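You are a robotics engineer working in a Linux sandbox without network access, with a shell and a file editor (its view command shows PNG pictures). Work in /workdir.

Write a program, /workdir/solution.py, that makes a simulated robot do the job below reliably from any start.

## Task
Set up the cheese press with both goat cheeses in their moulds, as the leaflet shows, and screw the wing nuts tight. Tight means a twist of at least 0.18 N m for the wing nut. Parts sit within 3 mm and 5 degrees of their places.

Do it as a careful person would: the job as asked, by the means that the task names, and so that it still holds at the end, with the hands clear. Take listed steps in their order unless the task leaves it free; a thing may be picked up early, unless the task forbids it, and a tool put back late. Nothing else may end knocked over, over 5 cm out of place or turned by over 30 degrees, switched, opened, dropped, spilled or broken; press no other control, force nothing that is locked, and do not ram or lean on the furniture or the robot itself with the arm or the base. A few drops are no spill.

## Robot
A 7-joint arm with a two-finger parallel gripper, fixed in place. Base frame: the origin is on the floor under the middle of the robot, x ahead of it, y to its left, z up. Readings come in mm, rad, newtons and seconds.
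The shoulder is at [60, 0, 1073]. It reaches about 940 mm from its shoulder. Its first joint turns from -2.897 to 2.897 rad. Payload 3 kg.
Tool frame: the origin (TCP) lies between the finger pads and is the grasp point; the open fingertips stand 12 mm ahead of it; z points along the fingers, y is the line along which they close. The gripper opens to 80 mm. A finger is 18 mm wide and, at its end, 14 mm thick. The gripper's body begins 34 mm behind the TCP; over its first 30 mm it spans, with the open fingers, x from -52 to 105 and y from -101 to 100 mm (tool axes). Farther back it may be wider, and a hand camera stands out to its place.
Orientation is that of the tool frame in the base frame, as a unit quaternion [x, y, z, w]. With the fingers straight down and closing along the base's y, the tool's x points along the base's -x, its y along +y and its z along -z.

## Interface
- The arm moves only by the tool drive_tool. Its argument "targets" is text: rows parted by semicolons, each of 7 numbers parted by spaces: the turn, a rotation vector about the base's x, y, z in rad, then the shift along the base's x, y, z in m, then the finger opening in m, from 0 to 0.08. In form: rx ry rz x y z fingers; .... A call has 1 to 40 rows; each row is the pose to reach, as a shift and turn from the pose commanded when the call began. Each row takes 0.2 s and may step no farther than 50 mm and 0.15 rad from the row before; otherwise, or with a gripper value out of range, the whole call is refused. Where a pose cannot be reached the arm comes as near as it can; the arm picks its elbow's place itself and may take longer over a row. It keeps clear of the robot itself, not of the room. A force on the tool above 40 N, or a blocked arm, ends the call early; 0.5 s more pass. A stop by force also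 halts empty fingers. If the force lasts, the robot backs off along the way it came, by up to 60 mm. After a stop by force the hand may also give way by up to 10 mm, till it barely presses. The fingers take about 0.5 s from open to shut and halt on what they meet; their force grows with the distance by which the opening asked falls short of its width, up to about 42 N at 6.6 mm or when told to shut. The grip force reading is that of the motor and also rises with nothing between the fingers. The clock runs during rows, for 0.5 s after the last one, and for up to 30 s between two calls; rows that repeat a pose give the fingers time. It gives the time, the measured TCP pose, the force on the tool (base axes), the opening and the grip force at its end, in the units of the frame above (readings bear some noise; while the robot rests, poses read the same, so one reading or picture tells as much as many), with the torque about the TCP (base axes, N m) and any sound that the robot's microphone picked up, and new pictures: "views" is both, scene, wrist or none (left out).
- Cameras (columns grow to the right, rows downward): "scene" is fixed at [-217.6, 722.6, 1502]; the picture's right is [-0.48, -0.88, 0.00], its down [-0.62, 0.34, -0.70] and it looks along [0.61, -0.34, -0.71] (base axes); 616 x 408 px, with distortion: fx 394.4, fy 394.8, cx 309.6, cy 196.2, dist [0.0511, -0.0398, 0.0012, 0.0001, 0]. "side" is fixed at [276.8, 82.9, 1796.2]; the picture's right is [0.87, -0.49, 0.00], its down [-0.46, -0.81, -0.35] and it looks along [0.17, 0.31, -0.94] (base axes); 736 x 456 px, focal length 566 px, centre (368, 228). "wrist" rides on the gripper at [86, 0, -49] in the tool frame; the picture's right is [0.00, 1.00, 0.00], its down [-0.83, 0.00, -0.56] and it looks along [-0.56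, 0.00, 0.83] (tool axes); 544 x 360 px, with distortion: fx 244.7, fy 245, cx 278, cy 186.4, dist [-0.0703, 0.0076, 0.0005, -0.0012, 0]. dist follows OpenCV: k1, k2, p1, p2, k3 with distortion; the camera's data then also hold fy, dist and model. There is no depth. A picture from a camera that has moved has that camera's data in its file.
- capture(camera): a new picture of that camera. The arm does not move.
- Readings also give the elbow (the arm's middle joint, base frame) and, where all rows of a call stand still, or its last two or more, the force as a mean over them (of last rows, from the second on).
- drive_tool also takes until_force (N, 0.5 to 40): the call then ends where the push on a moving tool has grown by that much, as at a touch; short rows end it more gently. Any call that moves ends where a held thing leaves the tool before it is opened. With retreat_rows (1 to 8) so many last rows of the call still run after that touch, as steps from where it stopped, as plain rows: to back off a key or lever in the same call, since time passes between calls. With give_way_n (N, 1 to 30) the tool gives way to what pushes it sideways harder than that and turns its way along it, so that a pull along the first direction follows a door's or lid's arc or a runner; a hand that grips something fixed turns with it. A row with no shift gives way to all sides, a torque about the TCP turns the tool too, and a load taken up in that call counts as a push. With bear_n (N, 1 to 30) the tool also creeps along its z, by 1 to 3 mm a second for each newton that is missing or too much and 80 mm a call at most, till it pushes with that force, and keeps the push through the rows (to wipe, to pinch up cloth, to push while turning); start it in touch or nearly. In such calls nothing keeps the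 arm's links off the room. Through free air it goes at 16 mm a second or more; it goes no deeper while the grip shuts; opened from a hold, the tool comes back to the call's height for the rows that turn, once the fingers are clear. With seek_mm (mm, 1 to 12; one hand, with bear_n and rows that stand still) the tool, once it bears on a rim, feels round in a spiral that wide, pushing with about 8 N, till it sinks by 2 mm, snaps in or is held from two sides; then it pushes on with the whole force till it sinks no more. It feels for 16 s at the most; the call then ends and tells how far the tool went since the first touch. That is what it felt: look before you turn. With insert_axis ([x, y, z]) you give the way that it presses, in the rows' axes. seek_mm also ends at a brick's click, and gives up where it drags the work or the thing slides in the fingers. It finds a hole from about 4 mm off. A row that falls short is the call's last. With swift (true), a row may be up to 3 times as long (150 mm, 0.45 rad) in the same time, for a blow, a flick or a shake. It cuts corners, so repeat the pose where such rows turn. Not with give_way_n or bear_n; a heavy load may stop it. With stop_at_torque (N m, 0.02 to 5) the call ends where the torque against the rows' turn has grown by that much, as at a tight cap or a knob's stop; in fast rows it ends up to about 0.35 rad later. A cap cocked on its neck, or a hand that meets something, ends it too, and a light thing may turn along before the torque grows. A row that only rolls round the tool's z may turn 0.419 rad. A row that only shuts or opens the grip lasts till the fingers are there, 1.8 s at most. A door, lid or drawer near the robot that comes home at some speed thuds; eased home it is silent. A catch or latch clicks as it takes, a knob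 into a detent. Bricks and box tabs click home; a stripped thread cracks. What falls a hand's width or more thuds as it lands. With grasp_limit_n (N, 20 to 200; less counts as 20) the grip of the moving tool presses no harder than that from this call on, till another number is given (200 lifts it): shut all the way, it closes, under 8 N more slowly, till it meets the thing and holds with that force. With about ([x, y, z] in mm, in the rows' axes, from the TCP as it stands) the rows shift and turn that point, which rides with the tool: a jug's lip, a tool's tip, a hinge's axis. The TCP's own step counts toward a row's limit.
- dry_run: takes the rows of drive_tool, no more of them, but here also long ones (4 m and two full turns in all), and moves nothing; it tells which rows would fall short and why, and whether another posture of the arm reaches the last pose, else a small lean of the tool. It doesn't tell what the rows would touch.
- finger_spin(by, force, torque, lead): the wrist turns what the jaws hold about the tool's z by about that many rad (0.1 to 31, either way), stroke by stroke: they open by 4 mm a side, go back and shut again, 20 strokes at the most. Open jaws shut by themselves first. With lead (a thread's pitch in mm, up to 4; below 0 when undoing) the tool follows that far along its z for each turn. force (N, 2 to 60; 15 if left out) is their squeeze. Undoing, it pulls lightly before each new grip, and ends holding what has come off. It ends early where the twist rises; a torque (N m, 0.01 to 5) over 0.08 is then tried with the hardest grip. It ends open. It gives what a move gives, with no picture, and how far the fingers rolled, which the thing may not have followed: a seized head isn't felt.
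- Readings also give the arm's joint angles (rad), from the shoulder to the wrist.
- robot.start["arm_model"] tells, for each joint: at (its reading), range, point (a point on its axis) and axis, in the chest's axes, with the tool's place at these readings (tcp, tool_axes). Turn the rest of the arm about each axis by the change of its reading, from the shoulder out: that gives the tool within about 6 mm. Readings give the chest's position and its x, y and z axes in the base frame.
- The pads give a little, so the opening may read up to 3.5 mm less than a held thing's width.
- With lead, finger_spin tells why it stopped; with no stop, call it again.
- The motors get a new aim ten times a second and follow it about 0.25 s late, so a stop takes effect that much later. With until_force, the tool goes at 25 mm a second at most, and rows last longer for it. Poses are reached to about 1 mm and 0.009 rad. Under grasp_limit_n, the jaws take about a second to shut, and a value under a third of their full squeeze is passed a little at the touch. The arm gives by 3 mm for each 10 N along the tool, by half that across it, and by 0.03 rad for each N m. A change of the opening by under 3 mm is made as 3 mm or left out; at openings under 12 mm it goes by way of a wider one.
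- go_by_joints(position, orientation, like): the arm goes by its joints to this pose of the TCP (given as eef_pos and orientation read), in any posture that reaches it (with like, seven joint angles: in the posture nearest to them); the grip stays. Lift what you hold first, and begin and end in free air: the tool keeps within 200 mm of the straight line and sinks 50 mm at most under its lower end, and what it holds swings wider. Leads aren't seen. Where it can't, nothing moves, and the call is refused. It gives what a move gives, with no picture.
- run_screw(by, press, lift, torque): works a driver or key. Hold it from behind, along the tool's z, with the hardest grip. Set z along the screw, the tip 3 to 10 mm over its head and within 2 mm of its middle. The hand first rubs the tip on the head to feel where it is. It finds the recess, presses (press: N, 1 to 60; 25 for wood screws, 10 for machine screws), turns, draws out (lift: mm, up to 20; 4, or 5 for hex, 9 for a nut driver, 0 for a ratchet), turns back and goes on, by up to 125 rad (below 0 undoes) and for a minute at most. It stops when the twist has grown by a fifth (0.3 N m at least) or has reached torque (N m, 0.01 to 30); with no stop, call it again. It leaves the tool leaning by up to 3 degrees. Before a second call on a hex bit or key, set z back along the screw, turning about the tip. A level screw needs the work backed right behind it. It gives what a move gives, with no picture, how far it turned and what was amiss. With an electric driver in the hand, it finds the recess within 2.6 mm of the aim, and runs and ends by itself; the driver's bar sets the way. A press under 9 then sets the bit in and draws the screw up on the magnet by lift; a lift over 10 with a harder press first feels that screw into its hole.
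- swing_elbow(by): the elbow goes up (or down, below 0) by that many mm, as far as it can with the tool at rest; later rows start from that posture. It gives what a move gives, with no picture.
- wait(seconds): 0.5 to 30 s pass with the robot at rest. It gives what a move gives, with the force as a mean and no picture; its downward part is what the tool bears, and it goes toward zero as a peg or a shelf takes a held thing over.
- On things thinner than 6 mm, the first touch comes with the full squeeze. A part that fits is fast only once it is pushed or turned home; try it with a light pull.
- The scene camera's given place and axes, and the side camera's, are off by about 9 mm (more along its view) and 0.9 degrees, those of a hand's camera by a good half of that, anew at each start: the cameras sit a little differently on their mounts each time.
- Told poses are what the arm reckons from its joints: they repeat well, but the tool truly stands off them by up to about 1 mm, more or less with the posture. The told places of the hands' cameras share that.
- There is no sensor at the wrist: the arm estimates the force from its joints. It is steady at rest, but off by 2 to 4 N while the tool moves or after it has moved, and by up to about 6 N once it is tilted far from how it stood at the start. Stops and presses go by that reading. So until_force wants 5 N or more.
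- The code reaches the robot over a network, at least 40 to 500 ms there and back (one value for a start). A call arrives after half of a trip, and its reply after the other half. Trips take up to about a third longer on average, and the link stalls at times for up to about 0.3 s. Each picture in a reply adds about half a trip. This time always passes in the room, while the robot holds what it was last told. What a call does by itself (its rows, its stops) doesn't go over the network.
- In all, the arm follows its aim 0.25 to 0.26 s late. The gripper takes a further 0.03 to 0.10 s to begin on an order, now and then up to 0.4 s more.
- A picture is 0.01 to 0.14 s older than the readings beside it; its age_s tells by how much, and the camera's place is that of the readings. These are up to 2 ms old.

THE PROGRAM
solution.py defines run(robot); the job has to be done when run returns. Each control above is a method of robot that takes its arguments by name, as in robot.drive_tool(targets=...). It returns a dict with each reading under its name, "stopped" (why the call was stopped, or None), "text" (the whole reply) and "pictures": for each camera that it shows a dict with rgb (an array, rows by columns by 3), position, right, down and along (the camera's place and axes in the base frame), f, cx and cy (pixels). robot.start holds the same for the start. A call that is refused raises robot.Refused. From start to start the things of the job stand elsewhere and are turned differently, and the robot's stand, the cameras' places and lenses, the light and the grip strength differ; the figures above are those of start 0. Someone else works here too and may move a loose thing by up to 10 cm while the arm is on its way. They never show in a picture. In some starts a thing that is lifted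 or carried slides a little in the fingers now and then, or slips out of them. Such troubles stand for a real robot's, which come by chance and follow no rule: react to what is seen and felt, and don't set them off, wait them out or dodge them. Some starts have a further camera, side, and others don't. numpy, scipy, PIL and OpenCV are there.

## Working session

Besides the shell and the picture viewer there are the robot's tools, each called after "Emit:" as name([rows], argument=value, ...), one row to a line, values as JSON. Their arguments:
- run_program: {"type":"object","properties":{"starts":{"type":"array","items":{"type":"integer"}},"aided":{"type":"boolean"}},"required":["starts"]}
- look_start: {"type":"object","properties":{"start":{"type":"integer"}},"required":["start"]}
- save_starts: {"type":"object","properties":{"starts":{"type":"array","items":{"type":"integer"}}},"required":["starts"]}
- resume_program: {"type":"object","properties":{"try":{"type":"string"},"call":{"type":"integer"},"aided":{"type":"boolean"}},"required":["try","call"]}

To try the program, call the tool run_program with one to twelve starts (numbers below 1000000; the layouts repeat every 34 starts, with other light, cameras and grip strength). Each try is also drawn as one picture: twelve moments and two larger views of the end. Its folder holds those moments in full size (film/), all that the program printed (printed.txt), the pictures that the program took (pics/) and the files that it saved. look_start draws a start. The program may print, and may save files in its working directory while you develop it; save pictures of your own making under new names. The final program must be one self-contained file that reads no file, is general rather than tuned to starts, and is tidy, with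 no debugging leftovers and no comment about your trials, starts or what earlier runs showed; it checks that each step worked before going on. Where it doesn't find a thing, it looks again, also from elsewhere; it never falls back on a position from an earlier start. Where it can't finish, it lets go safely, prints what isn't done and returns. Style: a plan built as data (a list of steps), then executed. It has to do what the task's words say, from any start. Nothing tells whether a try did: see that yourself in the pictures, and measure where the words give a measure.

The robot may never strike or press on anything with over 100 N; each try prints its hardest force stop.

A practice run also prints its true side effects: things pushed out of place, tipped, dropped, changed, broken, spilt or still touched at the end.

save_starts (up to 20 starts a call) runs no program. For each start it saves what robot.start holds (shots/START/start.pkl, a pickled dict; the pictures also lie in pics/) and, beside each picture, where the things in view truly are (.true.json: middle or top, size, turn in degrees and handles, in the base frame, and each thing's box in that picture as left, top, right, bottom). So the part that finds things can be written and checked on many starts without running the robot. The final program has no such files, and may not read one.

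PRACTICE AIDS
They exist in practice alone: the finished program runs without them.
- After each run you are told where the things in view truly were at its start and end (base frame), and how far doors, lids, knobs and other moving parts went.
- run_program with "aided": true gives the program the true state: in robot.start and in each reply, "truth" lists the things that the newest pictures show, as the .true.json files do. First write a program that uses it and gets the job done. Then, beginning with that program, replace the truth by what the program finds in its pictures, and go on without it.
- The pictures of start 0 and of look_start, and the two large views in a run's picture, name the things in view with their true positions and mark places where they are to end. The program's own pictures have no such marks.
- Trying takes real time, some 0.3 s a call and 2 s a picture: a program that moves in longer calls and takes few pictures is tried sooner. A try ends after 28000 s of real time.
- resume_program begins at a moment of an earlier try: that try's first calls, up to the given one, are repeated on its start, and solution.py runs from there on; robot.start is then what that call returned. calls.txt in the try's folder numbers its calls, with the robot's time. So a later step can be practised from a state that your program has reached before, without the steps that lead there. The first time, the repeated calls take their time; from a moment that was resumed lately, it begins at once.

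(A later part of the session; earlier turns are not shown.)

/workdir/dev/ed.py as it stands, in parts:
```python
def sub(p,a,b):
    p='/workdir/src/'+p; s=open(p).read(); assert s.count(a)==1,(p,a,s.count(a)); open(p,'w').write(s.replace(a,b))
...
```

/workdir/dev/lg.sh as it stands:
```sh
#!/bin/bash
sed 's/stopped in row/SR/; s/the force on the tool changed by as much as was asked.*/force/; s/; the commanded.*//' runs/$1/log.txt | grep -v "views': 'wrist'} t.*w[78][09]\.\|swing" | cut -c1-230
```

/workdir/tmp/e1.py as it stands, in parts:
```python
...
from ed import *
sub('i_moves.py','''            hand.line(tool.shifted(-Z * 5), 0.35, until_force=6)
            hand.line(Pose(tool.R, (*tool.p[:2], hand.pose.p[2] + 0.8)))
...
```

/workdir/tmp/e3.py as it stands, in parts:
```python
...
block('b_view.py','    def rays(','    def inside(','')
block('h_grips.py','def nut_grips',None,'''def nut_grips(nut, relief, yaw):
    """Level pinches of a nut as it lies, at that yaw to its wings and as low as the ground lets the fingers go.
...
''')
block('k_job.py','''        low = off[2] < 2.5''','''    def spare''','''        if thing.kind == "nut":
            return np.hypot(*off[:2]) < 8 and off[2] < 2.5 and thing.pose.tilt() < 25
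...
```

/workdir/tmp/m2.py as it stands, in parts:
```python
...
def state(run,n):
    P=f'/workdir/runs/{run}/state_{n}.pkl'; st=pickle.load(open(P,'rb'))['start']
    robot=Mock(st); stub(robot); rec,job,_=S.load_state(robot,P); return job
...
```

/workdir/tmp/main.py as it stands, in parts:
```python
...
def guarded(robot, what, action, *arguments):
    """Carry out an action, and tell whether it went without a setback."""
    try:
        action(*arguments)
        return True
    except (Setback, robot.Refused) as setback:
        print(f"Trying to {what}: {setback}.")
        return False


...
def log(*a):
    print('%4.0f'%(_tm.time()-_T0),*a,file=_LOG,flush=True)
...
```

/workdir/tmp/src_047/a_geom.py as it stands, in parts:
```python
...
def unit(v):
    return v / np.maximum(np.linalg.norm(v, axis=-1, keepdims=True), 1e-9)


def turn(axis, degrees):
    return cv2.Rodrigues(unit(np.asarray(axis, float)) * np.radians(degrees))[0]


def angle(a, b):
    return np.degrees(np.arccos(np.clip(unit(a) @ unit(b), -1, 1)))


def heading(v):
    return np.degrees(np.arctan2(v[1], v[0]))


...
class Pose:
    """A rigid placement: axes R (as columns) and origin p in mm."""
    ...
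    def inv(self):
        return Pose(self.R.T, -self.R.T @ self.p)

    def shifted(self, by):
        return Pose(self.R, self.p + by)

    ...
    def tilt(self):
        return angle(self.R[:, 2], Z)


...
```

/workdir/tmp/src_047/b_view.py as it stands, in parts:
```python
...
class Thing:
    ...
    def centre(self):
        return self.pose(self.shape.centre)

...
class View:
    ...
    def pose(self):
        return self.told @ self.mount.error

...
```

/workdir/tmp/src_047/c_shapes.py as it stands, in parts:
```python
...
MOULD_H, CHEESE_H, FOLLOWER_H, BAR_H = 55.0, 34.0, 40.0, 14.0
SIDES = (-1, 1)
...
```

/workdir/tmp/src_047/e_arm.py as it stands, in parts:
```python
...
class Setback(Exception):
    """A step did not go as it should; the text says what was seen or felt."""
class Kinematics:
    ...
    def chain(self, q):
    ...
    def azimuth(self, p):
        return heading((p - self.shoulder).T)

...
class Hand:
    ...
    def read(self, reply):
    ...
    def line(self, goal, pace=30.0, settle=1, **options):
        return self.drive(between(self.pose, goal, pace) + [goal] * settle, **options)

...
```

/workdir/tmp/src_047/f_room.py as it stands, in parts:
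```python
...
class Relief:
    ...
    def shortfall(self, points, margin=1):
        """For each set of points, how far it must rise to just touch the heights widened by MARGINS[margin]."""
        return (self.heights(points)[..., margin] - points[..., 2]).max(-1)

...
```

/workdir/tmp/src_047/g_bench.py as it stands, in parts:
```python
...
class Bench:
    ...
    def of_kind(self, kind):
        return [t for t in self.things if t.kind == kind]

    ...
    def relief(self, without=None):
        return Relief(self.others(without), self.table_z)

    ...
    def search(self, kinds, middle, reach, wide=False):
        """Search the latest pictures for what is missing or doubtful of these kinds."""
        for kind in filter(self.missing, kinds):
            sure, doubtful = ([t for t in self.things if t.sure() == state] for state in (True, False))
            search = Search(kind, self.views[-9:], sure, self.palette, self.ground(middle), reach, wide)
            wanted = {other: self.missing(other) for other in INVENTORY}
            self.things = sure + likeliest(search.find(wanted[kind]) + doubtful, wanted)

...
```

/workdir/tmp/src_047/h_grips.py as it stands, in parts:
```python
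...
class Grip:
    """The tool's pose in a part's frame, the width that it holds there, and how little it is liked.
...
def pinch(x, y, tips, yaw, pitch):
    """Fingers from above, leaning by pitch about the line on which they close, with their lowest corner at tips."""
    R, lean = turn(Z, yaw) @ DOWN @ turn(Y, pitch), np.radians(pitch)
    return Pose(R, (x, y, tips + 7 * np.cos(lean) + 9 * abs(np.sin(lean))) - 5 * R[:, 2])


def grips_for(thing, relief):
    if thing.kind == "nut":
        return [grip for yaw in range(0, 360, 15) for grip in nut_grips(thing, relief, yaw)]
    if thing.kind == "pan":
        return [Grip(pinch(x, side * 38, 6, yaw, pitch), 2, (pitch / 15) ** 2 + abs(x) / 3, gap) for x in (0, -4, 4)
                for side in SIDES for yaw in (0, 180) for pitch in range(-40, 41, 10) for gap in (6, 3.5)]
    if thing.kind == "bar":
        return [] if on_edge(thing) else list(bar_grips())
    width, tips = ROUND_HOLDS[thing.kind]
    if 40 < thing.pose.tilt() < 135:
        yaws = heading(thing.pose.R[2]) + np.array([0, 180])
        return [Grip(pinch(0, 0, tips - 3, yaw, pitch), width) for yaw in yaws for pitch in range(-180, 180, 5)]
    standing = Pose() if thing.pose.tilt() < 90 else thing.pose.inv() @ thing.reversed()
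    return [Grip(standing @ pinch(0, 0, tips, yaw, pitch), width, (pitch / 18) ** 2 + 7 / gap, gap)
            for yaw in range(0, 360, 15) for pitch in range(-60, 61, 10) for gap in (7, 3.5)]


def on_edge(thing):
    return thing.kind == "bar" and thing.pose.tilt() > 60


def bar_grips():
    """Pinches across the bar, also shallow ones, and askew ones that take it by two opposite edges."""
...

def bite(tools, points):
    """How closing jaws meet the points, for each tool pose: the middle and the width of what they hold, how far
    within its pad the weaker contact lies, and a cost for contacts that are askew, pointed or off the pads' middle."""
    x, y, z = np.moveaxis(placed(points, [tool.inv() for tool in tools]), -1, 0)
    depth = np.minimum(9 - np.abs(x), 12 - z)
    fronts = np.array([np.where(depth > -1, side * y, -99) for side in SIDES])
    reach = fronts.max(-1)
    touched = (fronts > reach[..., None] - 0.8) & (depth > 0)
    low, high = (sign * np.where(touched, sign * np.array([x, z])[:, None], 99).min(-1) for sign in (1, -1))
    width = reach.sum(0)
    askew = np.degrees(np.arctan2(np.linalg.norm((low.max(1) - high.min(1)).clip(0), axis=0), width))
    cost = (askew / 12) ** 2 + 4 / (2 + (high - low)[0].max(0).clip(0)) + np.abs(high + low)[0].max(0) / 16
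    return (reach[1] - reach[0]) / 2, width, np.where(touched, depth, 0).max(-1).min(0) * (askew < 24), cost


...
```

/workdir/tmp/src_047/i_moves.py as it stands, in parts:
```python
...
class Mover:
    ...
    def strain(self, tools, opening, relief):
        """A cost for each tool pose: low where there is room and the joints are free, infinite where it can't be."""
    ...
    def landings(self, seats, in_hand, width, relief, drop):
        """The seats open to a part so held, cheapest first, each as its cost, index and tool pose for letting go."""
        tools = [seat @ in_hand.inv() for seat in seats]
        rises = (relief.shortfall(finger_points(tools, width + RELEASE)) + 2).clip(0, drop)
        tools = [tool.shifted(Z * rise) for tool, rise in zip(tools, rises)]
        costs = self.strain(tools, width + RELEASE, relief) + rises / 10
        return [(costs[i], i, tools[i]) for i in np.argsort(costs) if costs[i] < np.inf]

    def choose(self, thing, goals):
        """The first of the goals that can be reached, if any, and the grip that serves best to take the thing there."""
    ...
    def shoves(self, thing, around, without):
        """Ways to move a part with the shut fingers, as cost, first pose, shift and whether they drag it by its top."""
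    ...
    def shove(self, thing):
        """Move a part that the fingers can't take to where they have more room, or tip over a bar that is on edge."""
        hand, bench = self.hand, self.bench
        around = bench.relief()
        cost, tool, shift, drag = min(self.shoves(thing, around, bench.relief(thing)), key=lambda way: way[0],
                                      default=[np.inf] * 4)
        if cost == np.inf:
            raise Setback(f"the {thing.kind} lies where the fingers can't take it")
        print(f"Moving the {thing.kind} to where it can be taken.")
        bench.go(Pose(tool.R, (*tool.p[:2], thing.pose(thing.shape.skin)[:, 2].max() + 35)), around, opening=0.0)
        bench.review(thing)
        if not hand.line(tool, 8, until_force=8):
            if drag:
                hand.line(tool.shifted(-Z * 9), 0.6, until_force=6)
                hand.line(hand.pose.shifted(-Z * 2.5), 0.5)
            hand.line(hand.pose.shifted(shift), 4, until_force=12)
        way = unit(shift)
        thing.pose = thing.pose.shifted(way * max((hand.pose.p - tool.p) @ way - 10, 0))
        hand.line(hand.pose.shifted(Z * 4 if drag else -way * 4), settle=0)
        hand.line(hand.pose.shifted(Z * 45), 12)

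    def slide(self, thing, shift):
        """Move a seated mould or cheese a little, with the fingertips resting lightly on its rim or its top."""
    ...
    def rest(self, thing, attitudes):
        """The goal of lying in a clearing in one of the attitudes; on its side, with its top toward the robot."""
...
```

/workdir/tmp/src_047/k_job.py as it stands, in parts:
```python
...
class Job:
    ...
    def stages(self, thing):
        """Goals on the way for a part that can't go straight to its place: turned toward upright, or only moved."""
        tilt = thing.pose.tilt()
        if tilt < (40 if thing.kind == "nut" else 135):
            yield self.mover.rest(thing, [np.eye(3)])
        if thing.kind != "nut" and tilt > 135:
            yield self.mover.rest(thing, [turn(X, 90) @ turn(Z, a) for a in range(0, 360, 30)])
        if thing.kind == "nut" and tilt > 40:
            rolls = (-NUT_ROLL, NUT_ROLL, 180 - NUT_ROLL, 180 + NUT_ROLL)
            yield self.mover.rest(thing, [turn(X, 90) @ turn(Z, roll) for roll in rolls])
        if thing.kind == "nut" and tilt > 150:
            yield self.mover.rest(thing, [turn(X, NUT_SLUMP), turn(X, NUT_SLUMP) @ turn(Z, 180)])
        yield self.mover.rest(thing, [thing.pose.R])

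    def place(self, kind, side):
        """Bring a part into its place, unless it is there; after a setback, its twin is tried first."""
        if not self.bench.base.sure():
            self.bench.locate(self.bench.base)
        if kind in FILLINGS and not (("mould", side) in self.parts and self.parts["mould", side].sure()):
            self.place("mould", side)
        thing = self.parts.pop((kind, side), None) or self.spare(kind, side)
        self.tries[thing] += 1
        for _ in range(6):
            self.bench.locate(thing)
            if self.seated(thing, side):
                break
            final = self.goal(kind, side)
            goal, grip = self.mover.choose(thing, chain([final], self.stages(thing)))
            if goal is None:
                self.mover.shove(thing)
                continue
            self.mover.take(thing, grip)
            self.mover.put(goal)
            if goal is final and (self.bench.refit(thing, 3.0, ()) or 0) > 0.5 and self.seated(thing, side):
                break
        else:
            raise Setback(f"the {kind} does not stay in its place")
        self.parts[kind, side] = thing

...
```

View /workdir/tmp/v186.png

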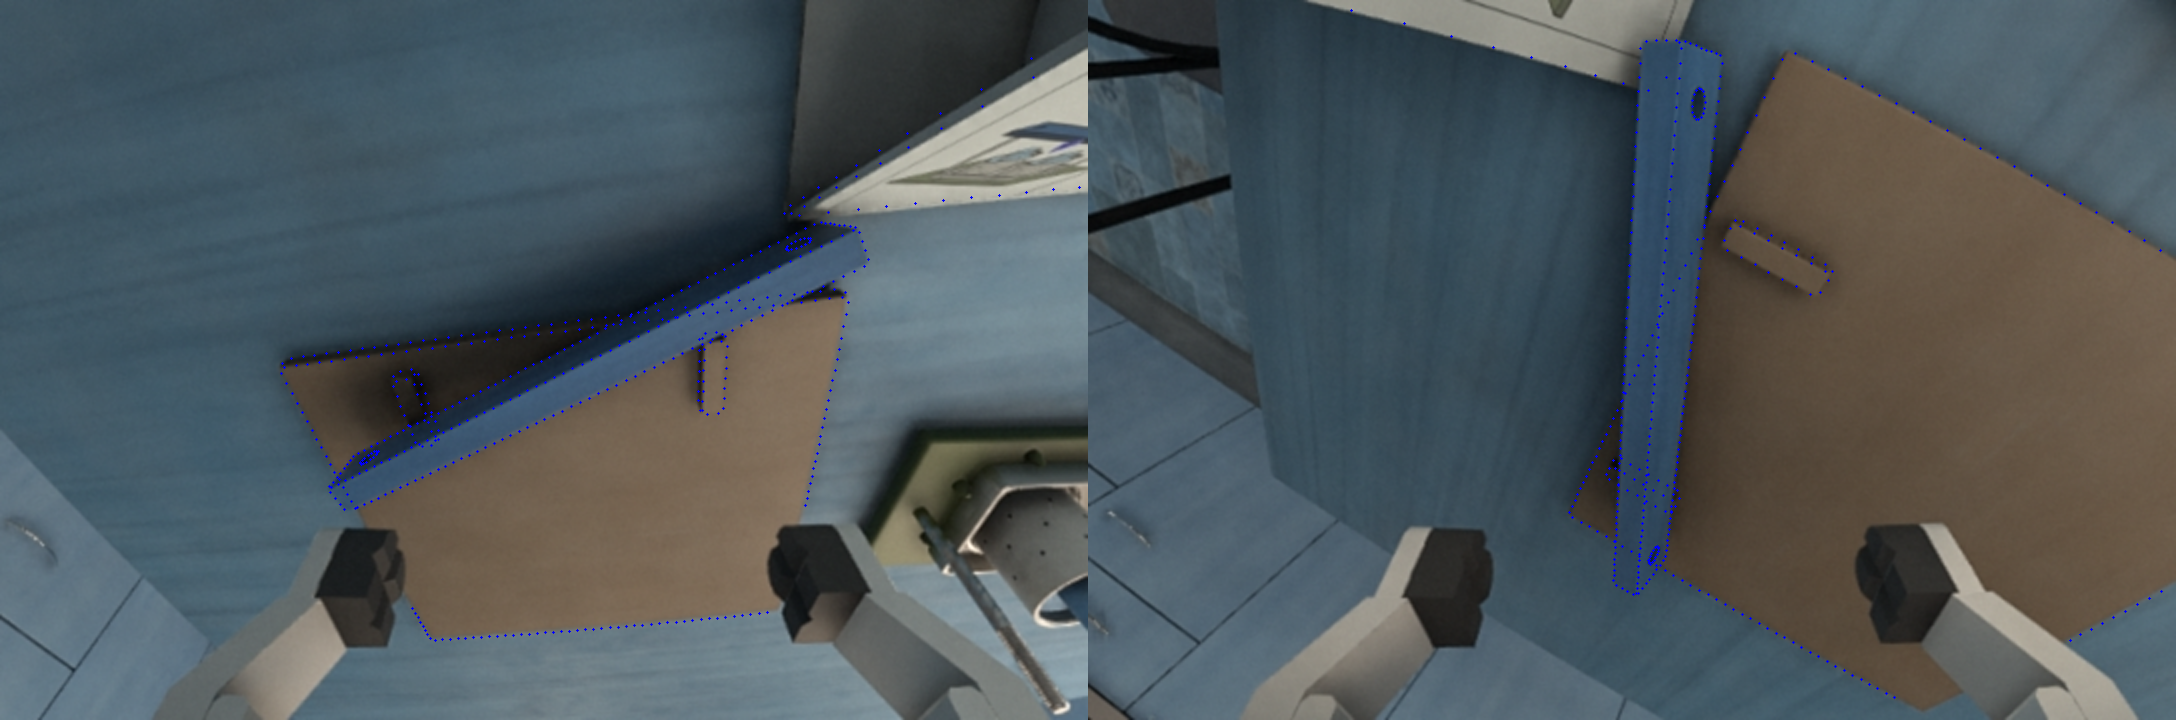

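```bash
cd /workdir && cat > tmp/e2.py <<'E'
import sys; sys.path.insert(0,'dev')
from ed import *
sub('h_grips.py','''        return [] if on_edge(thing) else list(bar_grips())
''','''        return list(edge_grips() if on_edge(thing) else bar_grips())
''')
sub('h_grips.py','''def bite(tools, points):''','''def edge_grips():
    """Pinches by the broad faces of a bar that is on edge, to bring it to where it can be tipped over."""
    for side, askew, depth, x, yaw, pitch in product(SIDES, (0, -12, 12, -24, 24), (16, 10), range(-90, 91, 15),
                                                     (0, 180), (0, -15, 15, -30, 30)):
        tool = Pose(turn(X, 90 * side + askew), Z * BAR_H / 2) @ pinch(x, 0, 15 - depth, yaw, pitch)
        cost = (pitch / 15) ** 2 + (askew / 10) ** 2 + abs(x) / 15 + 200 / depth ** 2
        yield Grip(tool, BAR_H, cost, 6 + abs(askew) / 4, True)


def bite(tools, points):''')
sub('i_moves.py','''        """Move a part that the fingers can't take to where they have more room, or tip over a bar that is on edge."""
''','''        """Move a part to where the fingers have more room, or tip over a bar that is on edge; tell if there is a way."""
''')
sub('i_moves.py','''            raise Setback(f"the {thing.kind} lies where the fingers can't take it")
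''','''            return False
''')
sub('i_moves.py','''        hand.line(hand.pose.shifted(Z * 4 if drag else -way * 4), settle=0)
        hand.line(hand.pose.shifted(Z * 45), 12)
''','''        hand.line(hand.pose.shifted(Z * 4 if drag else -way * 4), settle=0)
        hand.line(hand.pose.shifted(Z * 45), 12)
        return True
''')
sub('k_job.py','''            final = self.goal(kind, side)
            goal, grip = self.mover.choose(thing, chain([final], self.stages(thing)))
            if goal is None:
                self.mover.shove(thing)
                continue
''','''            if on_edge(thing) and self.mover.shove(thing):
                continue
            final = self.goal(kind, side)
            goal, grip = self.mover.choose(thing, chain([final], self.stages(thing)))
            if goal is None:
                if self.mover.shove(thing):
                    continue
                raise Setback(f"the {kind} lies where the fingers can't take it")
''')
sub('k_job.py','''        if tilt < (40 if thing.kind == "nut" else 135):
            yield self.mover.rest(thing, [np.eye(3)])
''','''        if on_edge(thing):
            yield self.mover.rest(thing, [turn(X, 90), turn(X, -90)])
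        elif tilt < (40 if thing.kind == "nut" else 135):
            yield self.mover.rest(thing, [np.eye(3)])
''')
E
python3 tmp/e2.py; awk 'length>120' src/*.py; head -30 dev/mock.py | cut -c1-200
```

```text
        """Move a part to where the fingers have more room, or tip over a bar that is on edge; tell if there is a way."""
# kinematic mock: runs the program's logic with perfect knowledge and blank pictures
import sys,pickle,os,time,numpy as np
os.chdir('/workdir/tmp'); sys.path.insert(0,'/workdir')
import solution as S
from solution import Pose,Rotation,Z,X,Y,turn
class Mock:
    class Refused(Exception): pass
    def __init__(s,start,now=None):
        s.start=now or start; s.arm=S.Kinematics(start); r=s.start; s.pose=Pose(Rotation.from_quat(r['orientation']).as_matrix(),r['eef_pos']); s.w=80.; s.t=0; s.block=0; s.worst=9; s.q=np.array(r['jo
        s.pic=dict(pickle.load(open('/workdir/shots/0/start.pkl','rb'))['pictures']['wrist']); s.pic['rgb']=s.pic['rgb']*0+128; s.pics=0
    def reply(s,views=None,stopped=None):
        q,sl=s.q[None],s.arm.slack(s.q[None]); r={'time_s':s.t,'eef_pos':list(s.pose.p),'orientation':list(Rotation.from_matrix(s.pose.R).as_quat()),'grip_width':s.w,'gripper_force':10*(s.block>0),'wr
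        if sl[0]<0: print('UNREACHABLE',s.pose.p)
        if views:
            c=s.pose@S.NOMINAL_MOUNT; s.pics+=1; r['pictures']['wrist']=dict(s.pic,position=c.p,right=c.R[:,0],down=c.R[:,1],along=c.R[:,2])
        return r
    def capture(s,camera): return s.reply(camera)
    def swing_elbow(s,by): s.q=s.arm.solve([s.pose])[0][0]; return s.reply()
    def wait(s,seconds): s.t+=seconds; return s.reply()
    def drive_tool(s,targets,views=None,**k):
        rows=np.array([r.split() for r in targets.split(';')],float); assert len(rows)<=40; prev=s.pose
        for r in rows:
            p=s.pose.nudged(r[:6]*(1,1,1,1e3,1e3,1e3)); d=prev.step_to(p); a=np.linalg.norm(d[:3]); roll=abs(d[:3]@p.R[:,2])>0.999*a
            assert np.linalg.norm(d[3:])<=50 and a<=(0.419 if roll else 0.15) and 0<=r[6]<=.08,(d,r); tr=s.arm.follow(s.q,S.between(prev,p,13)); prev=p
            if tr is None: print('FELL SHORT',p.p.round(),s.q.round(2)); s.q=s.arm.solve([p])[0][0]
            else: s.q=tr[-1]
        if k.get('until_force')==6 and len(rows)>3 and not s.block: p=p.shifted(Z*5)
        s.pose=p; s.w=max(rows[-1,6]*1000,s.block); s.t+=.2*len(rows)+.8
        if rows[-1,6]*1000>s.block+3: s.block=0
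        return s.reply(views)
```

```bash
cd /workdir && python3 - <<'E'
import sys; sys.path.insert(0,'dev')
from ed import *
sub('i_moves.py','''        """Move a part to where the fingers have more room, or tip over a bar that is on edge; tell if there is a way."""
''','''        """Move a part to where the fingers have more room, or tip over a bar on edge; tell if there was a way."""
''')
E
./mkrest.sh; cat > tmp/m5.py <<'E'
# coverage of dropped bars / pans / moulds anywhere on their way
import sys; sys.path.insert(0,'/workdir/tmp')
from m2 import *
np.set_printoptions(precision=0,suppress=True,linewidth=200)
import glob,re
def settle(t,R,xy,rel,free=True):
    best=None
    for pitch in (range(-36,37,2) if free else [0]):
        for roll in ((-10,-5,0,5,10) if free else [0]):
            R2=turn(Z,S.heading(R[:,0]))@turn(Y,pitch)@turn(X,roll)@turn(Z,-S.heading(R[:,0]))@R
            p=Pose(R2,np.r_[xy,740]-R2@t.shape.centre); p.p[2]+=rel.shortfall(p(t.shape.points),0); h=p(t.shape.centre)[2]
            if best is None or h<best[0]-0.05: best=h,p
    return best[1]
def solve(job,t,side):
    b,m=job.bench,job.mover; out=[]; rel=b.relief(t)
    def shove():
        c,tool,sh,drag=min(m.shoves(t,b.relief(),rel),key=lambda w:w[0],default=[np.inf]*4)
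        if c==np.inf: return False
        if S.on_edge(t): out.append('tip'); t.pose=settle(t,turn(Z,S.heading(t.pose.R[:,0])),(t.centre()+S.unit(sh)*22)[:2],rel)
        else: out.append('drag' if drag else 'push'); t.pose=t.pose.shifted(sh*0.85); t.pose.p[2]+=rel.shortfall(t.pose(t.shape.points),0)
        return True
    for _ in range(7):
        if S.on_edge(t) and shove(): continue
        g,grip=m.choose(t,S.chain([job.goal(t.kind,side)],job.stages(t)))
        if g and g.guides: return out+['final']
        if g:
            seats=g.seats(); t.pose=seats[m.landings(seats,grip.pose.inv(),grip.width,rel,g.drop)[0][1]]; out.append('rest')
        elif not shove(): return out+['STUCK']
    return out+['LOOP']
if __name__=='__main__':
  if sys.argv[1]=='186':
    job=state('048_start186',147); t=job.bench.of_kind('bar')[0]; t0=time.time(); print(solve(job,t,0),time.time()-t0); sys.exit()
  rng=np.random.default_rng(int(sys.argv[1])); kind=sys.argv[2]
  for trial in range(int(sys.argv[3])):
    d=rng.choice(sorted(glob.glob('/workdir/runs/04[25]_start*'))).split('/')[-1]
    what={'bar':'lay the bar','pan':'set the pan','mould':'stand the right mould','nut':'set a wing nut on the left','follower':'put a follower on the right','cheese':'put a cheese into the right'}[kind]
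    n=int(re.search('STEP '+what+r'.* call (\d+)',open(f'/workdir/runs/{d}/log.txt').read())[1])
    job=state(d,n); b=job.bench
    t=[x for x in b.of_kind(kind) if x not in job.parts.values()][0]; rel=b.relief(t); start=t.pose
    for _ in range(200):
        f=rng.uniform(0,1)**1.5; xy=(t.centre()*(1-f)+b.base.pose.p*f)[:2]+rng.normal(0,22,2)
        yaw=S.heading(start.R[:,0])+rng.normal(0,30) if kind in('bar','pan') else rng.uniform(0,360)
        R=turn(Z,yaw)@{'bar':[np.eye(3),turn(X,90)],'pan':[np.eye(3)]*2,'mould':[np.eye(3),turn(X,90)],'cheese':[np.eye(3),turn(X,90)],'follower':[np.eye(3),turn(X,112)],'nut':[turn(X,90)@turn(Z,17.8),turn(X,123)]}[kind][rng.choice(2)]
        p=settle(t,R,xy,rel,kind in('bar','pan'))
        if p(t.shape.points)[:,2].min()<757 and p(t.shape.centre)[2]<790: break
    t.pose=p; t0=time.time(); uv=b.base.pose.inv()(t.centre())
    print(d[4:],kind,uv,'yaw%.0f tilt%.0f'%(S.heading(b.base.pose.R.T@p.R[:,0]),p.tilt()),*solve(job,t,1 if kind not in('bar','pan') else 0),'%.0fs'%(time.time()-t0),flush=True)
E
nproc; python3 tmp/m5.py 186; for s in 1 2 3 4; do timeout 500 python3 tmp/m5.py $s bar 14 > tmp/cov_bar$s.txt 2>&1 & done; wait; cat tmp/cov_bar?.txt | cut -c1-110
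```

```text
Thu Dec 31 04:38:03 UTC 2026
2
['rest', 'tip', 'final'] 7.005292177200317
start151 bar [-215.  113.   20.] yaw-172 tilt10 final 7s
start140 bar [-69.  61.  24.] yaw-2 tilt10 final 7s
start147 bar [-228.  157.   27.] yaw154 tilt100 tip final 14s
start146 bar [-128.   39.   29.] yaw32 tilt90 tip final 12s
start163 bar [-99.  59.  23.] yaw-177 tilt4 final 6s
start163 bar [-150.  149.   19.] yaw165 tilt4 final 6s
start154 bar [-124.   44.   32.] yaw8 tilt12 final 6s
start145 bar [-138.  105.   14.] yaw22 tilt2 final 6s
start151 bar [-212.  111.   19.] yaw141 tilt2 final 6s
start141 bar [-259.  141.   31.] yaw-7 tilt90 tip final 16s
start153 bar [-340.  125.   20.] yaw-44 tilt10 final 7s
start152 bar [-224.   81.   29.] yaw28 tilt100 tip final 13s
start146 bar [-137.   60.   15.] yaw55 tilt5 final 7s
start143 bar [-290.  119.   23.] yaw30 tilt10 final 7s
start160 bar [-180.  132.   21.] yaw-130 tilt2 final 7s
start159 bar [-279.  140.   29.] yaw-13 tilt90 rest tip final 17s
start147 bar [-302.  204.   27.] yaw-169 tilt90 rest tip final 17s
start145 bar [-291.  149.   22.] yaw27 tilt90 rest tip final 16s
start147 bar [-331.  210.   19.] yaw-161 tilt11 rest final 21s
start154 bar [-248.   95.   23.] yaw-32 tilt90 tip final 14s
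start145 bar [-39.  68.  49.] yaw-18 tilt22 final 7s
start142 bar [-256.  134.   23.] yaw-57 tilt90 tip final 11s
start152 bar [-128.    4.   31.] yaw45 tilt12 final 7s
start150 bar [-21.  57.  34.] yaw-7 tilt13 final 7s
start148 bar [-258.  124.   21.] yaw174 tilt10 final 5s
start160 bar [-219.  130.   24.] yaw-148 tilt90 tip final 9s
start155 bar [-179.   73.   23.] yaw53 tilt90 tip final 8s
start153 bar [-340.  115.   19.] yaw26 tilt2 final 4s
start159 bar [-249.  129.   21.] yaw-10 tilt10 final 7s
start147 bar [-207.  145.   20.] yaw-83 tilt10 final 7s
start150 bar [-179.   82.   30.] yaw-31 tilt12 final 7s
start158 bar [-281.   92.   28.] yaw-2 tilt95 tip final 16s
start162 bar [-128.  113.   17.] yaw168 tilt6 final 7s
start156 bar [-269.  117.   29.] yaw48 tilt80 tip final 12s
start144 bar [-151.  107.   23.] yaw47 tilt90 tip final 12s
start160 bar [-204.  154.   31.] yaw149 tilt90 tip final 14s
start147 bar [-272.  214.   22.] yaw179 tilt80 rest tip final 16s
start147 bar [-272.  150.   20.] yaw146 tilt10 final 7s
start155 bar [-236.  123.   31.] yaw50 tilt85 tip final 15s
start153 bar [-129.   76.   38.] yaw-20 tilt80 tip final 9s
start159 bar [-100.   91.   19.] yaw-14 tilt2 final 5s
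start159 bar [-157.   98.   35.] yaw-48 tilt90 tip final 7s
start157 bar [-183.  146.   31.] yaw126 tilt90 tip final 19s
start146 bar [-244.   58.   23.] yaw-8 tilt90 tip final 18s
start151 bar [-128.   59.   31.] yaw173 tilt90 tip final 11s
start152 bar [-185.   59.   15.] yaw31 tilt0 final 6s
start144 bar [-106.   73.   18.] yaw35 tilt11 final 8s
start141 bar [-249.  152.   28.] yaw23 tilt80 tip final 12s
start151 bar [-212.   98.   19.] yaw159 tilt2 final 7s
start161 bar [-164.  155.   18.] yaw-4 tilt11 rest final 23s
start152 bar [-227.   54.   23.] yaw33 tilt90 tip final 20s
start140 bar [-236.  140.   31.] yaw12 tilt90 tip final 13s
start147 bar [-304.  202.   19.] yaw-121 tilt11 final 6s
start149 bar [-231.  127.   31.] yaw-56 tilt90 tip final 8s
start148 bar [-160.  120.   21.] yaw147 tilt10 final 4s
start145 bar [-317.  174.   24.] yaw-30 tilt90 tip final 5s
```

```bash
cd /workdir && echo '{"186":["048",147,1]}' > tmp/resume.json; (for k in pan mould nut follower cheese; do timeout 900 python3 tmp/m5.py 1 $k 40 > tmp/cov_$k.txt 2>&1; done > /dev/null 2>&1 &) ; sleep 20; echo started
```

```text
started
```

Emit:
resume_program(try="048_start186", call=147)

```text
start 186: the program ran to its end; ended at 599 s after 51 calls; force stops 0; side effects: none; picture: runs/050_start186/film.png
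truly, at the start (base frame, mm): cheese press base middle [611.0, -137.0, 802.0], turned -98.0 degrees; whey pan middle [607.0, 73.0, 757.0], turned 175.0 degrees; cheese mould middle [625.0, 187.0, 775.0], turned -170.0 degrees; fresh goat cheese middle [556.0, -340.0, 765.0], turned -90.0 degrees; wooden follower middle [657.0, -329.0, 768.0], turned -47.0 degrees; cheese mould middle [623.0, 303.0, 773.0], turned -118.0 degrees; fresh goat cheese middle [556.0, -430.0, 765.0], turned -90.0 degrees; wooden follower middle [639.0, -430.0, 768.0], turned -90.0 degrees; pressure bar middle [737.0, 162.0, 763.0], turned -90.0 degrees; wing nut middle [717.0, -430.0, 757.0], turned 134.0 degrees; wing nut middle [737.0, -306.0, 757.0], turned -74.0 degrees; curd board middle [631.0, -385.0, 744.0], turned -90.0 degrees
truly, at the end (base frame, mm): cheese press base middle [610.0, -138.0, 802.0], turned -98.0 degrees; whey pan middle [611.0, -138.0, 764.0], turned -98.0 degrees; cheese mould middle [616.0, -96.0, 786.0], turned 45.0 degrees; fresh goat cheese middle [616.0, -96.0, 780.0], turned -78.0 degrees; wooden follower middle [616.0, -97.0, 817.0], turned 157.0 degrees; cheese mould middle [605.0, -179.0, 786.0], turned -131.0 degrees; fresh goat cheese middle [604.0, -181.0, 780.0], turned 60.0 degrees; wooden follower middle [604.0, -179.0, 817.0], turned -8.0 degrees; pressure bar middle [611.0, -137.0, 844.0], turned -98.0 degrees; wing nut middle [715.0, -428.0, 757.0], turned 134.0 degrees; wing nut middle [736.0, -302.0, 757.0], turned -75.0 degrees; curd board middle [631.0, -385.0, 744.0], turned -90.0 degrees; cheese press leaflet middle [898.0, -149.0, 873.0], turned -90.0 degrees; mould board middle [642.0, 161.0, 748.0], turned -90.0 degrees
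Moving the bar to where it can be taken.
Looking for the bar again.
The bar stuck 13 mm above its place.
Trying to lay the bar over the rods: the bar has slipped in the fingers.
```

```bash
cd /workdir && dev/lg.sh 050_start186 | cut -c1-170 | head -70; sleep 400; for k in pan mould nut follower cheese; do echo $k $(wc -l < tmp/cov_$k.txt); grep -v " final" tmp/cov_$k.txt | cut -c1-140; done
```

```text
 375 STEP lay the bar over the rods call 147
 383 INSPECT bar True q0.86 [757.2 153.3 766.1] d[-0.1 -0.2 0.0] r[-0.0 0.0 0.0] tilt 78 roll -4 
 384 CHOOSE bar rest w14 o32 c2.2 makeshift lean 4
 388 #150 drive 8 {'views': 'wrist'} t475 [757.2 152.8 818.2] F[1.2 -0.4 -1.0] M-0.15 w32.2 g0.0 q3 -0.09 q7 -1.84 
 388 REFIT bar q0.85 d[-0.2 -0.0 -0.1] r[-0.1 0.3 0.0] 
 390 #151 drive 6 {'until_force': 8} t478 [757.3 153.2 776.8] F[1.1 -1.3 -0.5] M-0.08 w32.2 g0.0 q3 -0.08 q7 -1.84 
 391 #152 drive 2 {'grasp_limit_n': 200} t479 [757.2 153.2 776.5] F[0.6 -1.3 -0.4] M-0.07 w14.0 g37.9 q3 -0.08 q7 -1.84 
 393 #153 drive 5  t481 [757.3 153.1 797.0] F[0.0 -1.3 -2.3] M-0.27 w14.0 g37.8 q3 -0.08 q7 -1.84 
 397 #154 drive 8 {'views': 'wrist'} t483 [675.8 125.5 781.0] F[0.3 -1.5 -1.3] M-0.12 w14.0 g37.9 q3 -0.12 q7 -1.75 
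 397 EXAM q0.86 d[-0.1 2.4 -1.0] r[0.4 0.4 -0.0]
 398 #155 drive 1  t484 [678.1 125.8 781.1] F[1.2 -0.4 -0.6] M-0.12 w14.0 g38.0 q3 -0.11 q7 -1.76 
 402 #156 drive 11 {'until_force': 8.0} t487 [678.0 126.8 773.3] F[-1.8 -2.5 0.9] M-0.04 w14.0 g38.2 q3 -0.11 q7 -1.75 SR 10: force
 402 LETGO gap 0.4 lean 11
 404 #157 drive 2  t488 [678.1 126.8 773.4] F[-1.0 -1.6 -0.3] M0.03 w24.9 g0.1 q3 -0.11 q7 -1.75 
 406 #158 drive 5 {'views': 'wrist'} t490 [677.4 127.1 818.2] F[-0.2 0.2 -1.7] M-0.05 w24.9 g0.0 q3 -0.14 q7 -1.73 
 413 INSPECT bar True q0.88 [683.8 127.6 763.3] d[-7.8 -0.7 0.3] r[-35.7 176.3 -0.1] tilt 90 roll 0 
 425 #161 drive 29 {'views': 'wrist'} t508 [683.3 127.8 813.0] F[-0.5 -1.3 -0.9] M-0.18 w0.0 g27.7 q3 -0.42 q7 -0.08 
 427 REFIT bar q0.87 d[-0.4 0.0 -0.9] r[0.1 -0.5 0.0] 
 428 #164 drive 4 {'until_force': 8} t511 [683.1 127.7 792.3] F[0.3 -0.6 -0.2] M-0.12 w0.0 g27.5 q3 -0.27 q7 0.01 
 430 #165 drive 16 {'until_force': 6} t514 [683.2 127.8 790.8] F[-1.0 -1.3 3.4] M-0.15 w0.0 g28.2 q3 -0.27 q7 0.01 SR 9: force
 433 #166 drive 6  t516 [683.3 127.8 790.7] F[-1.9 -1.4 6.7] M-0.15 w0.0 g27.8 q3 -0.27 q7 0.01 
 438 #167 drive 16 {'until_force': 12} t519 [623.0 127.9 788.4] F[1.9 -2.5 -0.2] M-0.02 w0.0 g26.9 q3 -0.27 q7 0.02 
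 439 #168 drive 1  t520 [623.0 127.7 791.7] F[0.6 -2.0 -0.7] M-0.16 w0.0 g27.4 q3 -0.27 q7 0.03 
 440 #169 drive 5  t522 [622.9 127.6 837.2] F[0.1 -1.8 0.5] M-0.07 w0.0 g28.0 q3 -0.30 q7 0.06 
 453 INSPECT bar False q0.00 [633.2 127.6 762.5] d[0.0 0.0 0.0] r[0.0 0.0 0.0] tilt 89 roll 0 
 467 REFOUND bar q0.00 [668.7 130.0 754.6] tilt 1 roll 0
 478 INSPECT bar True q0.92 [668.7 129.7 755.0] d[-0.3 -0.3 0.3] r[-0.3 1.9 -0.0] tilt 1 roll -0 
 481 CHOOSE bar final w30 o44 c2.7  lean 1
 488 #185 drive 21 {'views': 'wrist'} t566 [671.8 115.4 788.9] F[0.5 -0.3 -1.1] M-0.03 w43.7 g0.1 q3 0.01 q7 -1.60 
 488 REFIT bar q0.92 d[0.5 0.1 -0.3] r[0.2 -0.6 0.0] 
 489 #186 drive 5 {'until_force': 8} t568 [671.9 115.6 763.0] F[0.5 -0.9 -0.7] M-0.13 w43.7 g0.0 q3 0.01 q7 -1.60 
 491 #187 drive 2 {'grasp_limit_n': 200} t570 [671.9 115.5 763.0] F[0.1 -1.2 0.6] M-0.04 w29.4 g38.3 q3 0.01 q7 -1.60 
 492 #188 drive 5  t571 [671.7 115.7 782.2] F[0.5 -2.5 -1.5] M-0.13 w29.4 g37.7 q3 0.02 q7 -1.60 
 499 #189 drive 18 {'views': 'wrist'} t576 [609.7 -152.8 887.5] F[0.7 -0.9 -1.7] M-0.12 w29.4 g38.4 q3 -0.16 q7 -1.77 
 499 EXAM q0.92 d[0.6 -1.3 2.0] r[0.0 2.7 0.6]
 499 REFIT base None d[0.0 0.0 0.0] r[0.0 0.0 0.0] 
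 500 #190 drive 1  t577 [609.2 -152.7 888.0] F[1.7 -0.8 -1.8] M-0.26 w29.4 g38.4 q3 -0.14 q7 -1.84 
 503 #191 drive 14 {'until_force': 8.0} t579 [607.8 -154.1 866.4] F[2.1 -3.4 0.9] M-0.04 w29.4 g38.1 q3 -0.13 q7 -1.85 SR 4: force
 506 #192 drive 4 {'views': 'wrist'} t580 [608.7 -151.3 888.9] F[-0.9 -0.3 -0.4] M-0.02 w0.0 g29.8 q3 -0.13 q7 -1.83 SR 4: the held thing left the tool
 507 SETBACK the bar has slipped in the fingers
 508 #193 drive 2  t582 [608.8 -151.3 888.9] F[-0.7 -1.0 -0.9] M-0.07 w30.0 g0.0 q3 -0.13 q7 -1.83 
 509 #194 drive 2  t584 [608.9 -151.4 890.0] F[-0.9 -0.9 -1.2] M-0.10 w30.0 g0.1 q3 -0.13 q7 -1.83 
 509 STEP lay the bar over the rods call 194
 514 REFIT base q0.66 d[-0.3 -0.8 -0.0] r[-0.0 0.0 -0.4] 
 517 INSPECT bar True q0.82 [611.9 -138.0 843.6] d[-0.2 0.0 -0.4] r[-0.1 0.2 0.0] tilt 0 roll 0 
 525 REFIT base q0.84 d[-0.1 -0.0 0.0] r[-0.0 -0.0 -0.0] 
 528 INSPECT bar True q0.78 [611.9 -137.9 844.0] d[0.1 0.1 0.4] r[-0.0 -0.8 -0.0] tilt 1 roll -0 
 528 SEATED bar 0 True q0.78 [-0.9 0.0 -0.0] tilt 0.6
 528 END []
 528 RSS 198
pan 40
mould 40
nut 40
follower 40
start148 follower [252.   0.  26.] yaw136 tilt112 rest rest rest rest rest rest rest LOOP 11s
cheese 40
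```

```bash
cd /workdir && cat tmp/cov_follower.txt tmp/cov_mould.txt tmp/cov_cheese.txt | awk '{s=""; for(i=1;i<=NF;i++) if($i ~ /^(rest|final|drag|push|STUCK|LOOP|tilt)/) s=s" "$i; print $2,s}' | sort | uniq -c | sort -k2,2 -k1,1nr; cat > tmp/m6.py <<'E'
import sys; sys.path.insert(0,'/workdir/tmp')
from m5 import *
d='042_start148'; n=int(re.search(r'STEP put a follower on the right.* call (\d+)',open(f'/workdir/runs/{d}/log.txt').read())[1])
job=state(d,n); b,m=job.bench,job.mover; t=[x for x in b.of_kind('follower') if x not in job.parts.values()][0]; rel=b.relief(t)
print('base',b.base.pose.p,S.heading(b.base.pose.R[:,0]),[(x.kind,b.base.pose.inv()(x.centre())) for x in b.things if x.kind in('nut','leaflet','curd board')])
R=b.base.pose.R@turn(Z,136)@turn(X,112); t.pose=settle(t,R,b.base.pose((252,0,0))[:2],rel,False)
for i in range(4):
    goals=list(S.chain([job.goal('follower',1)],job.stages(t))); g,grip=m.choose(t,goals)
    print(i,'goal',goals.index(g),'uv',b.base.pose.inv()(t.centre()),'top heading rel. to robot',(S.heading(t.pose.R[:,2])-m.hand.arm.azimuth(t.centre()))%360,'tilt',t.pose.tilt(),'lean',S.angle((t.pose@grip.pose).R[:,2],-Z))
    if g.guides: break
    seats=g.seats(); t.pose=seats[m.landings(seats,grip.pose.inv(),grip.width,rel,g.drop)[0][1]]
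E
python3 tmp/m6.py
```

```text
     24 cheese  tilt0 final
     12 cheese  tilt90 final
      4 cheese  tilt90 rest final
     23 follower  tilt0 final
     11 follower  tilt112 final
      3 follower  tilt112 rest final
      1 follower  tilt112 push rest final
      1 follower  tilt112 rest rest final
      1 follower  tilt112 rest rest rest rest rest rest rest LOOP
     19 mould  tilt0 final
     17 mould  tilt90 final
      2 mould  tilt90 push final
      1 mould  tilt90 push rest final
      1 mould  tilt90 rest final
base [379. 552. 740.] -42.65199825839306 [('leaflet', array([ 29., 267., 134.])), ('nut', array([353., 137.,   8.])), ('nut', array([ 396., -101.,    9.])), ('curd board', array([258.,  12.,   4.]))]
0 goal 2 uv [252.  -0.  26.] top heading rel. to robot 326.2122386616906 tilt 112.07511005399498 lean 37.075110053996404
1 goal 2 uv [270. -30.  26.] top heading rel. to robot 300.0 tilt 112.07511005399499 lean 37.075110053996404
2 goal 2 uv [300. -30.  26.] top heading rel. to robot 300.0 tilt 112.07511005399499 lean 37.075110053996404
3 goal 2 uv [300. -30.  26.] top heading rel. to robot 300.0 tilt 112.07511005399499 lean 37.075110053996404
```

```bash
cd /workdir && cat > tmp/m7.py <<'E'
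import sys; sys.path.insert(0,'/workdir/tmp')
from m5 import *
kind=sys.argv[1]; what={'mould':'stand the right mould','follower':'put a follower on the right','cheese':'put a cheese into the right','nut':'set a wing nut on the left'}[kind]
for d,uv in (('042_start148',(270,-30)),('042_start148',(-270,-30)),('045_start155',(270,-30)),('045_start155',(-270,0)),('045_start154',(240,0))):
    n=int(re.search('STEP '+what+r'.* call (\d+)',open(f'/workdir/runs/{d}/log.txt').read())[1])
    job=state(d,n); b,m=job.bench,job.mover; t=[x for x in b.of_kind(kind) if x not in job.parts.values()][0]
    b.things=[x for x in b.things if x is t or x in job.parts.values() or x.kind in('base','leaflet','curd board','mould board')]; rel=b.relief(t)
    xy=b.base.pose((*uv,0)); out=''
    for yaw in range(-180,180,30):
        R=turn(X,112 if kind=='follower' else 90)@turn(Z,17.8*(kind=='nut')); R=turn(Z,m.hand.arm.azimuth(xy)+180-S.heading(R[:,2])+yaw)@R; t.pose=settle(t,R,xy[:2],rel,False)
        goals=[job.goal(kind,1)]+[m.rest(t,[np.eye(3)])]*(kind!='nut'); g,grip=m.choose(t,goals); out+='%5s'%('.' if g is None else 'Fr'[goals.index(g)])
    print(kind,d[-3:],'r%.0f'%np.hypot(*(xy-m.hand.arm.shoulder)[:2]),'base r%.0f'%np.hypot(*(b.base.pose.p-m.hand.arm.shoulder)[:2]),out,flush=True)
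print(' '*(len(kind)+19),''.join('%5d'%y for y in range(-180,180,30)))
E
(python3 tmp/m7.py follower; python3 tmp/m7.py nut) > tmp/o1.txt & (python3 tmp/m7.py mould; python3 tmp/m7.py cheese) > tmp/o2.txt; wait; cat tmp/o1.txt tmp/o2.txt
```

```text
follower 148 r606 base r637     .    .    .    .    .    .    .    .    .    .    .    .
follower 148 r719 base r637     .    .    .    .    .    .    .    .    .    .    .    .
follower 155 r706 base r618     F    .    .    .    F    F    F    F    F    F    F    F
follower 155 r614 base r618     F    F    F    F    F    F    F    F    F    F    F    F
follower 154 r497 base r493     F    F    .    F    F    .    .    F    F    F    F    F
                             -180 -150 -120  -90  -60  -30    0   30   60   90  120  150
nut 148 r605 base r636     F    F    F    F    F    F    F    F    F    F    F    F
nut 148 r719 base r636     F    F    F    F    F    F    F    F    F    F    F    F
nut 155 r706 base r618     F    F    F    F    F    F    F    F    F    F    F    F
nut 155 r614 base r618     F    F    F    F    F    F    F    F    F    F    F    F
nut 154 r497 base r493     F    F    F    F    F    F    F    F    F    F    F    F
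                        -180 -150 -120  -90  -60  -30    0   30   60   90  120  150
mould 148 r605 base r637     F    F    F    r    F    F    r    F    F    F    F    F
mould 148 r720 base r637     r    .    .    F    F    F    F    r    F    r    r    r
mould 155 r705 base r618     F    .    F    F    F    F    F    F    F    F    F    F
mould 155 r614 base r618     F    F    F    F    F    F    F    F    F    F    F    F
mould 154 r497 base r493     F    F    .    F    F    r    F    F    F    F    F    F
                          -180 -150 -120  -90  -60  -30    0   30   60   90  120  150
cheese 148 r605 base r637     F    F    F    F    F    F    F    F    F    F    F    F
cheese 148 r720 base r637     .    .    .    F    F    F    F    F    F    F    F    F
cheese 155 r705 base r618     F    F    F    F    F    F    F    F    F    F    F    F
cheese 155 r614 base r618     F    F    F    F    F    F    F    F    F    F    F    F
cheese 154 r496 base r492     F    F    F    F    F    F    F    F    F    F    F    F
                           -180 -150 -120  -90  -60  -30    0   30   60   90  120  150
```

```bash
cd /workdir && cat > tmp/m8.py <<'E'
import sys; sys.path.insert(0,'/workdir/tmp')
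from m5 import *
kind='follower'; what='put a follower on the right'
for d,uv in (('042_start148',(270,-30)),('045_start155',(-270,0))):
    n=int(re.search('STEP '+what+r'.* call (\d+)',open(f'/workdir/runs/{d}/log.txt').read())[1])
    job=state(d,n); b,m=job.bench,job.mover; t=[x for x in b.of_kind(kind) if x not in job.parts.values()][0]
    b.things=[x for x in b.things if x is t or x in job.parts.values() or x.kind in('base','leaflet','curd board','mould board')]; rel=b.relief(t); around=b.relief()
    xy=b.base.pose((*uv,0)); print(d,[(k,b.base.pose.inv()(x.pose.p)) for k,x in job.parts.items()])
    for yaw in (0,90):
        R=turn(X,112); R=turn(Z,m.hand.arm.azimuth(xy)+180-S.heading(R[:,2])+yaw)@R; t.pose=settle(t,R,xy[:2],rel,False)
        G=S.grips_for(t,rel); c=m.strain([t.pose@g.pose for g in G],[g.opening for g in G],around); goal=job.goal(kind,1); seats=goal.seats()
        print(yaw,'pick',[(int(S.angle(g.pose.R[:,2],-Z)),int(np.sign(g.pose.R[2,0]))) for g,x in zip(G,c) if x<np.inf and S.angle(g.pose.R[:,2],-Z)<100])
        print('  land',[(int(S.angle(g.pose.R[:,2],-Z)),int(np.sign(g.pose.R[2,0]))) for g in G if 40<S.angle(g.pose.R[:,2],-Z)<100 and m.landings(seats,g.pose.inv(),g.width,rel,goal.drop)])
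E
python3 tmp/m8.py
```

```text
042_start148 [(('pan', 0), array([-0.,  1., 14.])), (('mould', -1), array([-42.,   1.,  19.])), (('mould', 1), array([43.,  0., 19.])), (('cheese', -1), array([-42.,  -0.,  22.])), (('cheese', 1), array([44.,  2., 22.])), (('follower', -1), array([-42.,   1.,  57.]))]
0 pick [(80, 1), (85, 1), (90, 1), (95, 1), (95, -1), (90, -1), (85, -1), (80, -1), (75, -1)]
  land [(45, -1), (45, 1), (50, 1), (54, 1), (59, 1), (65, 1), (70, 1), (75, 1), (45, -1), (45, 1), (50, 1), (54, 1), (59, 1), (65, 1), (70, 1), (75, 1)]
90 pick [(95, 1), (95, -1)]
  land [(45, -1), (45, 1), (50, 1), (54, 1), (59, 1), (65, 1), (70, 1), (75, 1), (45, -1), (45, 1), (50, 1), (54, 1), (59, 1), (65, 1), (70, 1), (75, 1)]
045_start155 [(('pan', 0), array([ 0.,  1., 14.])), (('mould', -1), array([-43.,  -0.,  19.])), (('mould', 1), array([42.,  1., 19.])), (('cheese', -1), array([-42.,  -1.,  22.])), (('cheese', 1), array([43.,  1., 22.])), (('follower', -1), array([-42.,   0.,  58.]))]
0 pick [(80, 1), (85, 1), (90, 1), (95, 1), (95, -1), (90, -1), (85, -1), (80, -1), (75, -1)]
  land [(70, -1), (65, -1), (59, -1), (54, -1), (50, -1), (45, -1), (45, 1), (50, 1), (54, 1), (59, 1), (65, 1), (70, 1), (75, 1), (80, 1), (85, 1), (90, 1), (70, -1), (65, -1), (59, -1), (54, -1), (50, -1), (45, -1), (45, 1), (50, 1), (54, 1), (59, 1), (65, 1), (70, 1), (75, 1), (80, 1), (85, 1), (90, 1)]
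90 pick [(80, 1), (85, 1), (90, 1), (95, 1), (95, -1), (90, -1), (85, -1), (80, -1), (75, -1), (70, -1), (65, -1)]
  land [(70, -1), (65, -1), (59, -1), (54, -1), (50, -1), (45, -1), (45, 1), (50, 1), (54, 1), (59, 1), (65, 1), (70, 1), (75, 1), (80, 1), (85, 1), (90, 1), (70, -1), (65, -1), (59, -1), (54, -1), (50, -1), (45, -1), (45, 1), (50, 1), (54, 1), (59, 1), (65, 1), (70, 1), (75, 1), (80, 1), (85, 1), (90, 1)]
```

```bash
cd /workdir && grep -H "INSPECT \(follower\|mould\|cheese\) True.*tilt \(1[01][0-9]\|[89][0-9]\) " runs/0[34]*/log.txt | cut -c1-150 | sed 's/d\[.*\] tilt/tilt/' ; echo; grep -h "REFOUND \(follower\|pan\|bar\|mould\|cheese\)" runs/0[34]*/log.txt | awk '{t=$(NF-2); print $3, (t<35?"up":(t>150?"inv":"side"))}' | sort | uniq -c
```

```text
runs/034_start75/log.txt: 573 INSPECT mould True q0.91 [419.5 66.1 767.7] tilt 90 roll -16 err[-0.5 -0.9 -0.3] 
runs/034_start75/log.txt: 580 INSPECT mould True q0.95 [419.5 66.2 767.6] tilt 8
runs/036_start75/log.txt: 260 INSPECT mould True q0.94 [419.2 66.4 767.2] tilt 90 roll 8 err[-0.8 -0.6 -0.8] t
runs/036_start75/log.txt: 272 INSPECT mould True q0.94 [419.4 66.1 767.4] tilt 90
runs/039_start75/log.txt: 133 INSPECT mould True q0.87 [578.5 -354.9 776.1] tilt 90.
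runs/042_start147/log.txt: 455 INSPECT mould True q0.93 [599.8 444.2 775.7] tilt 90 roll -10 
runs/042_start147/log.txt: 461 INSPECT mould True q0.90 [599.7 444.1 775.5] tilt 90 roll -17 

      6 bar side
      8 bar up
      4 cheese side
     18 cheese up
      8 follower up
      3 mould side
     16 mould up
      2 pan up
```

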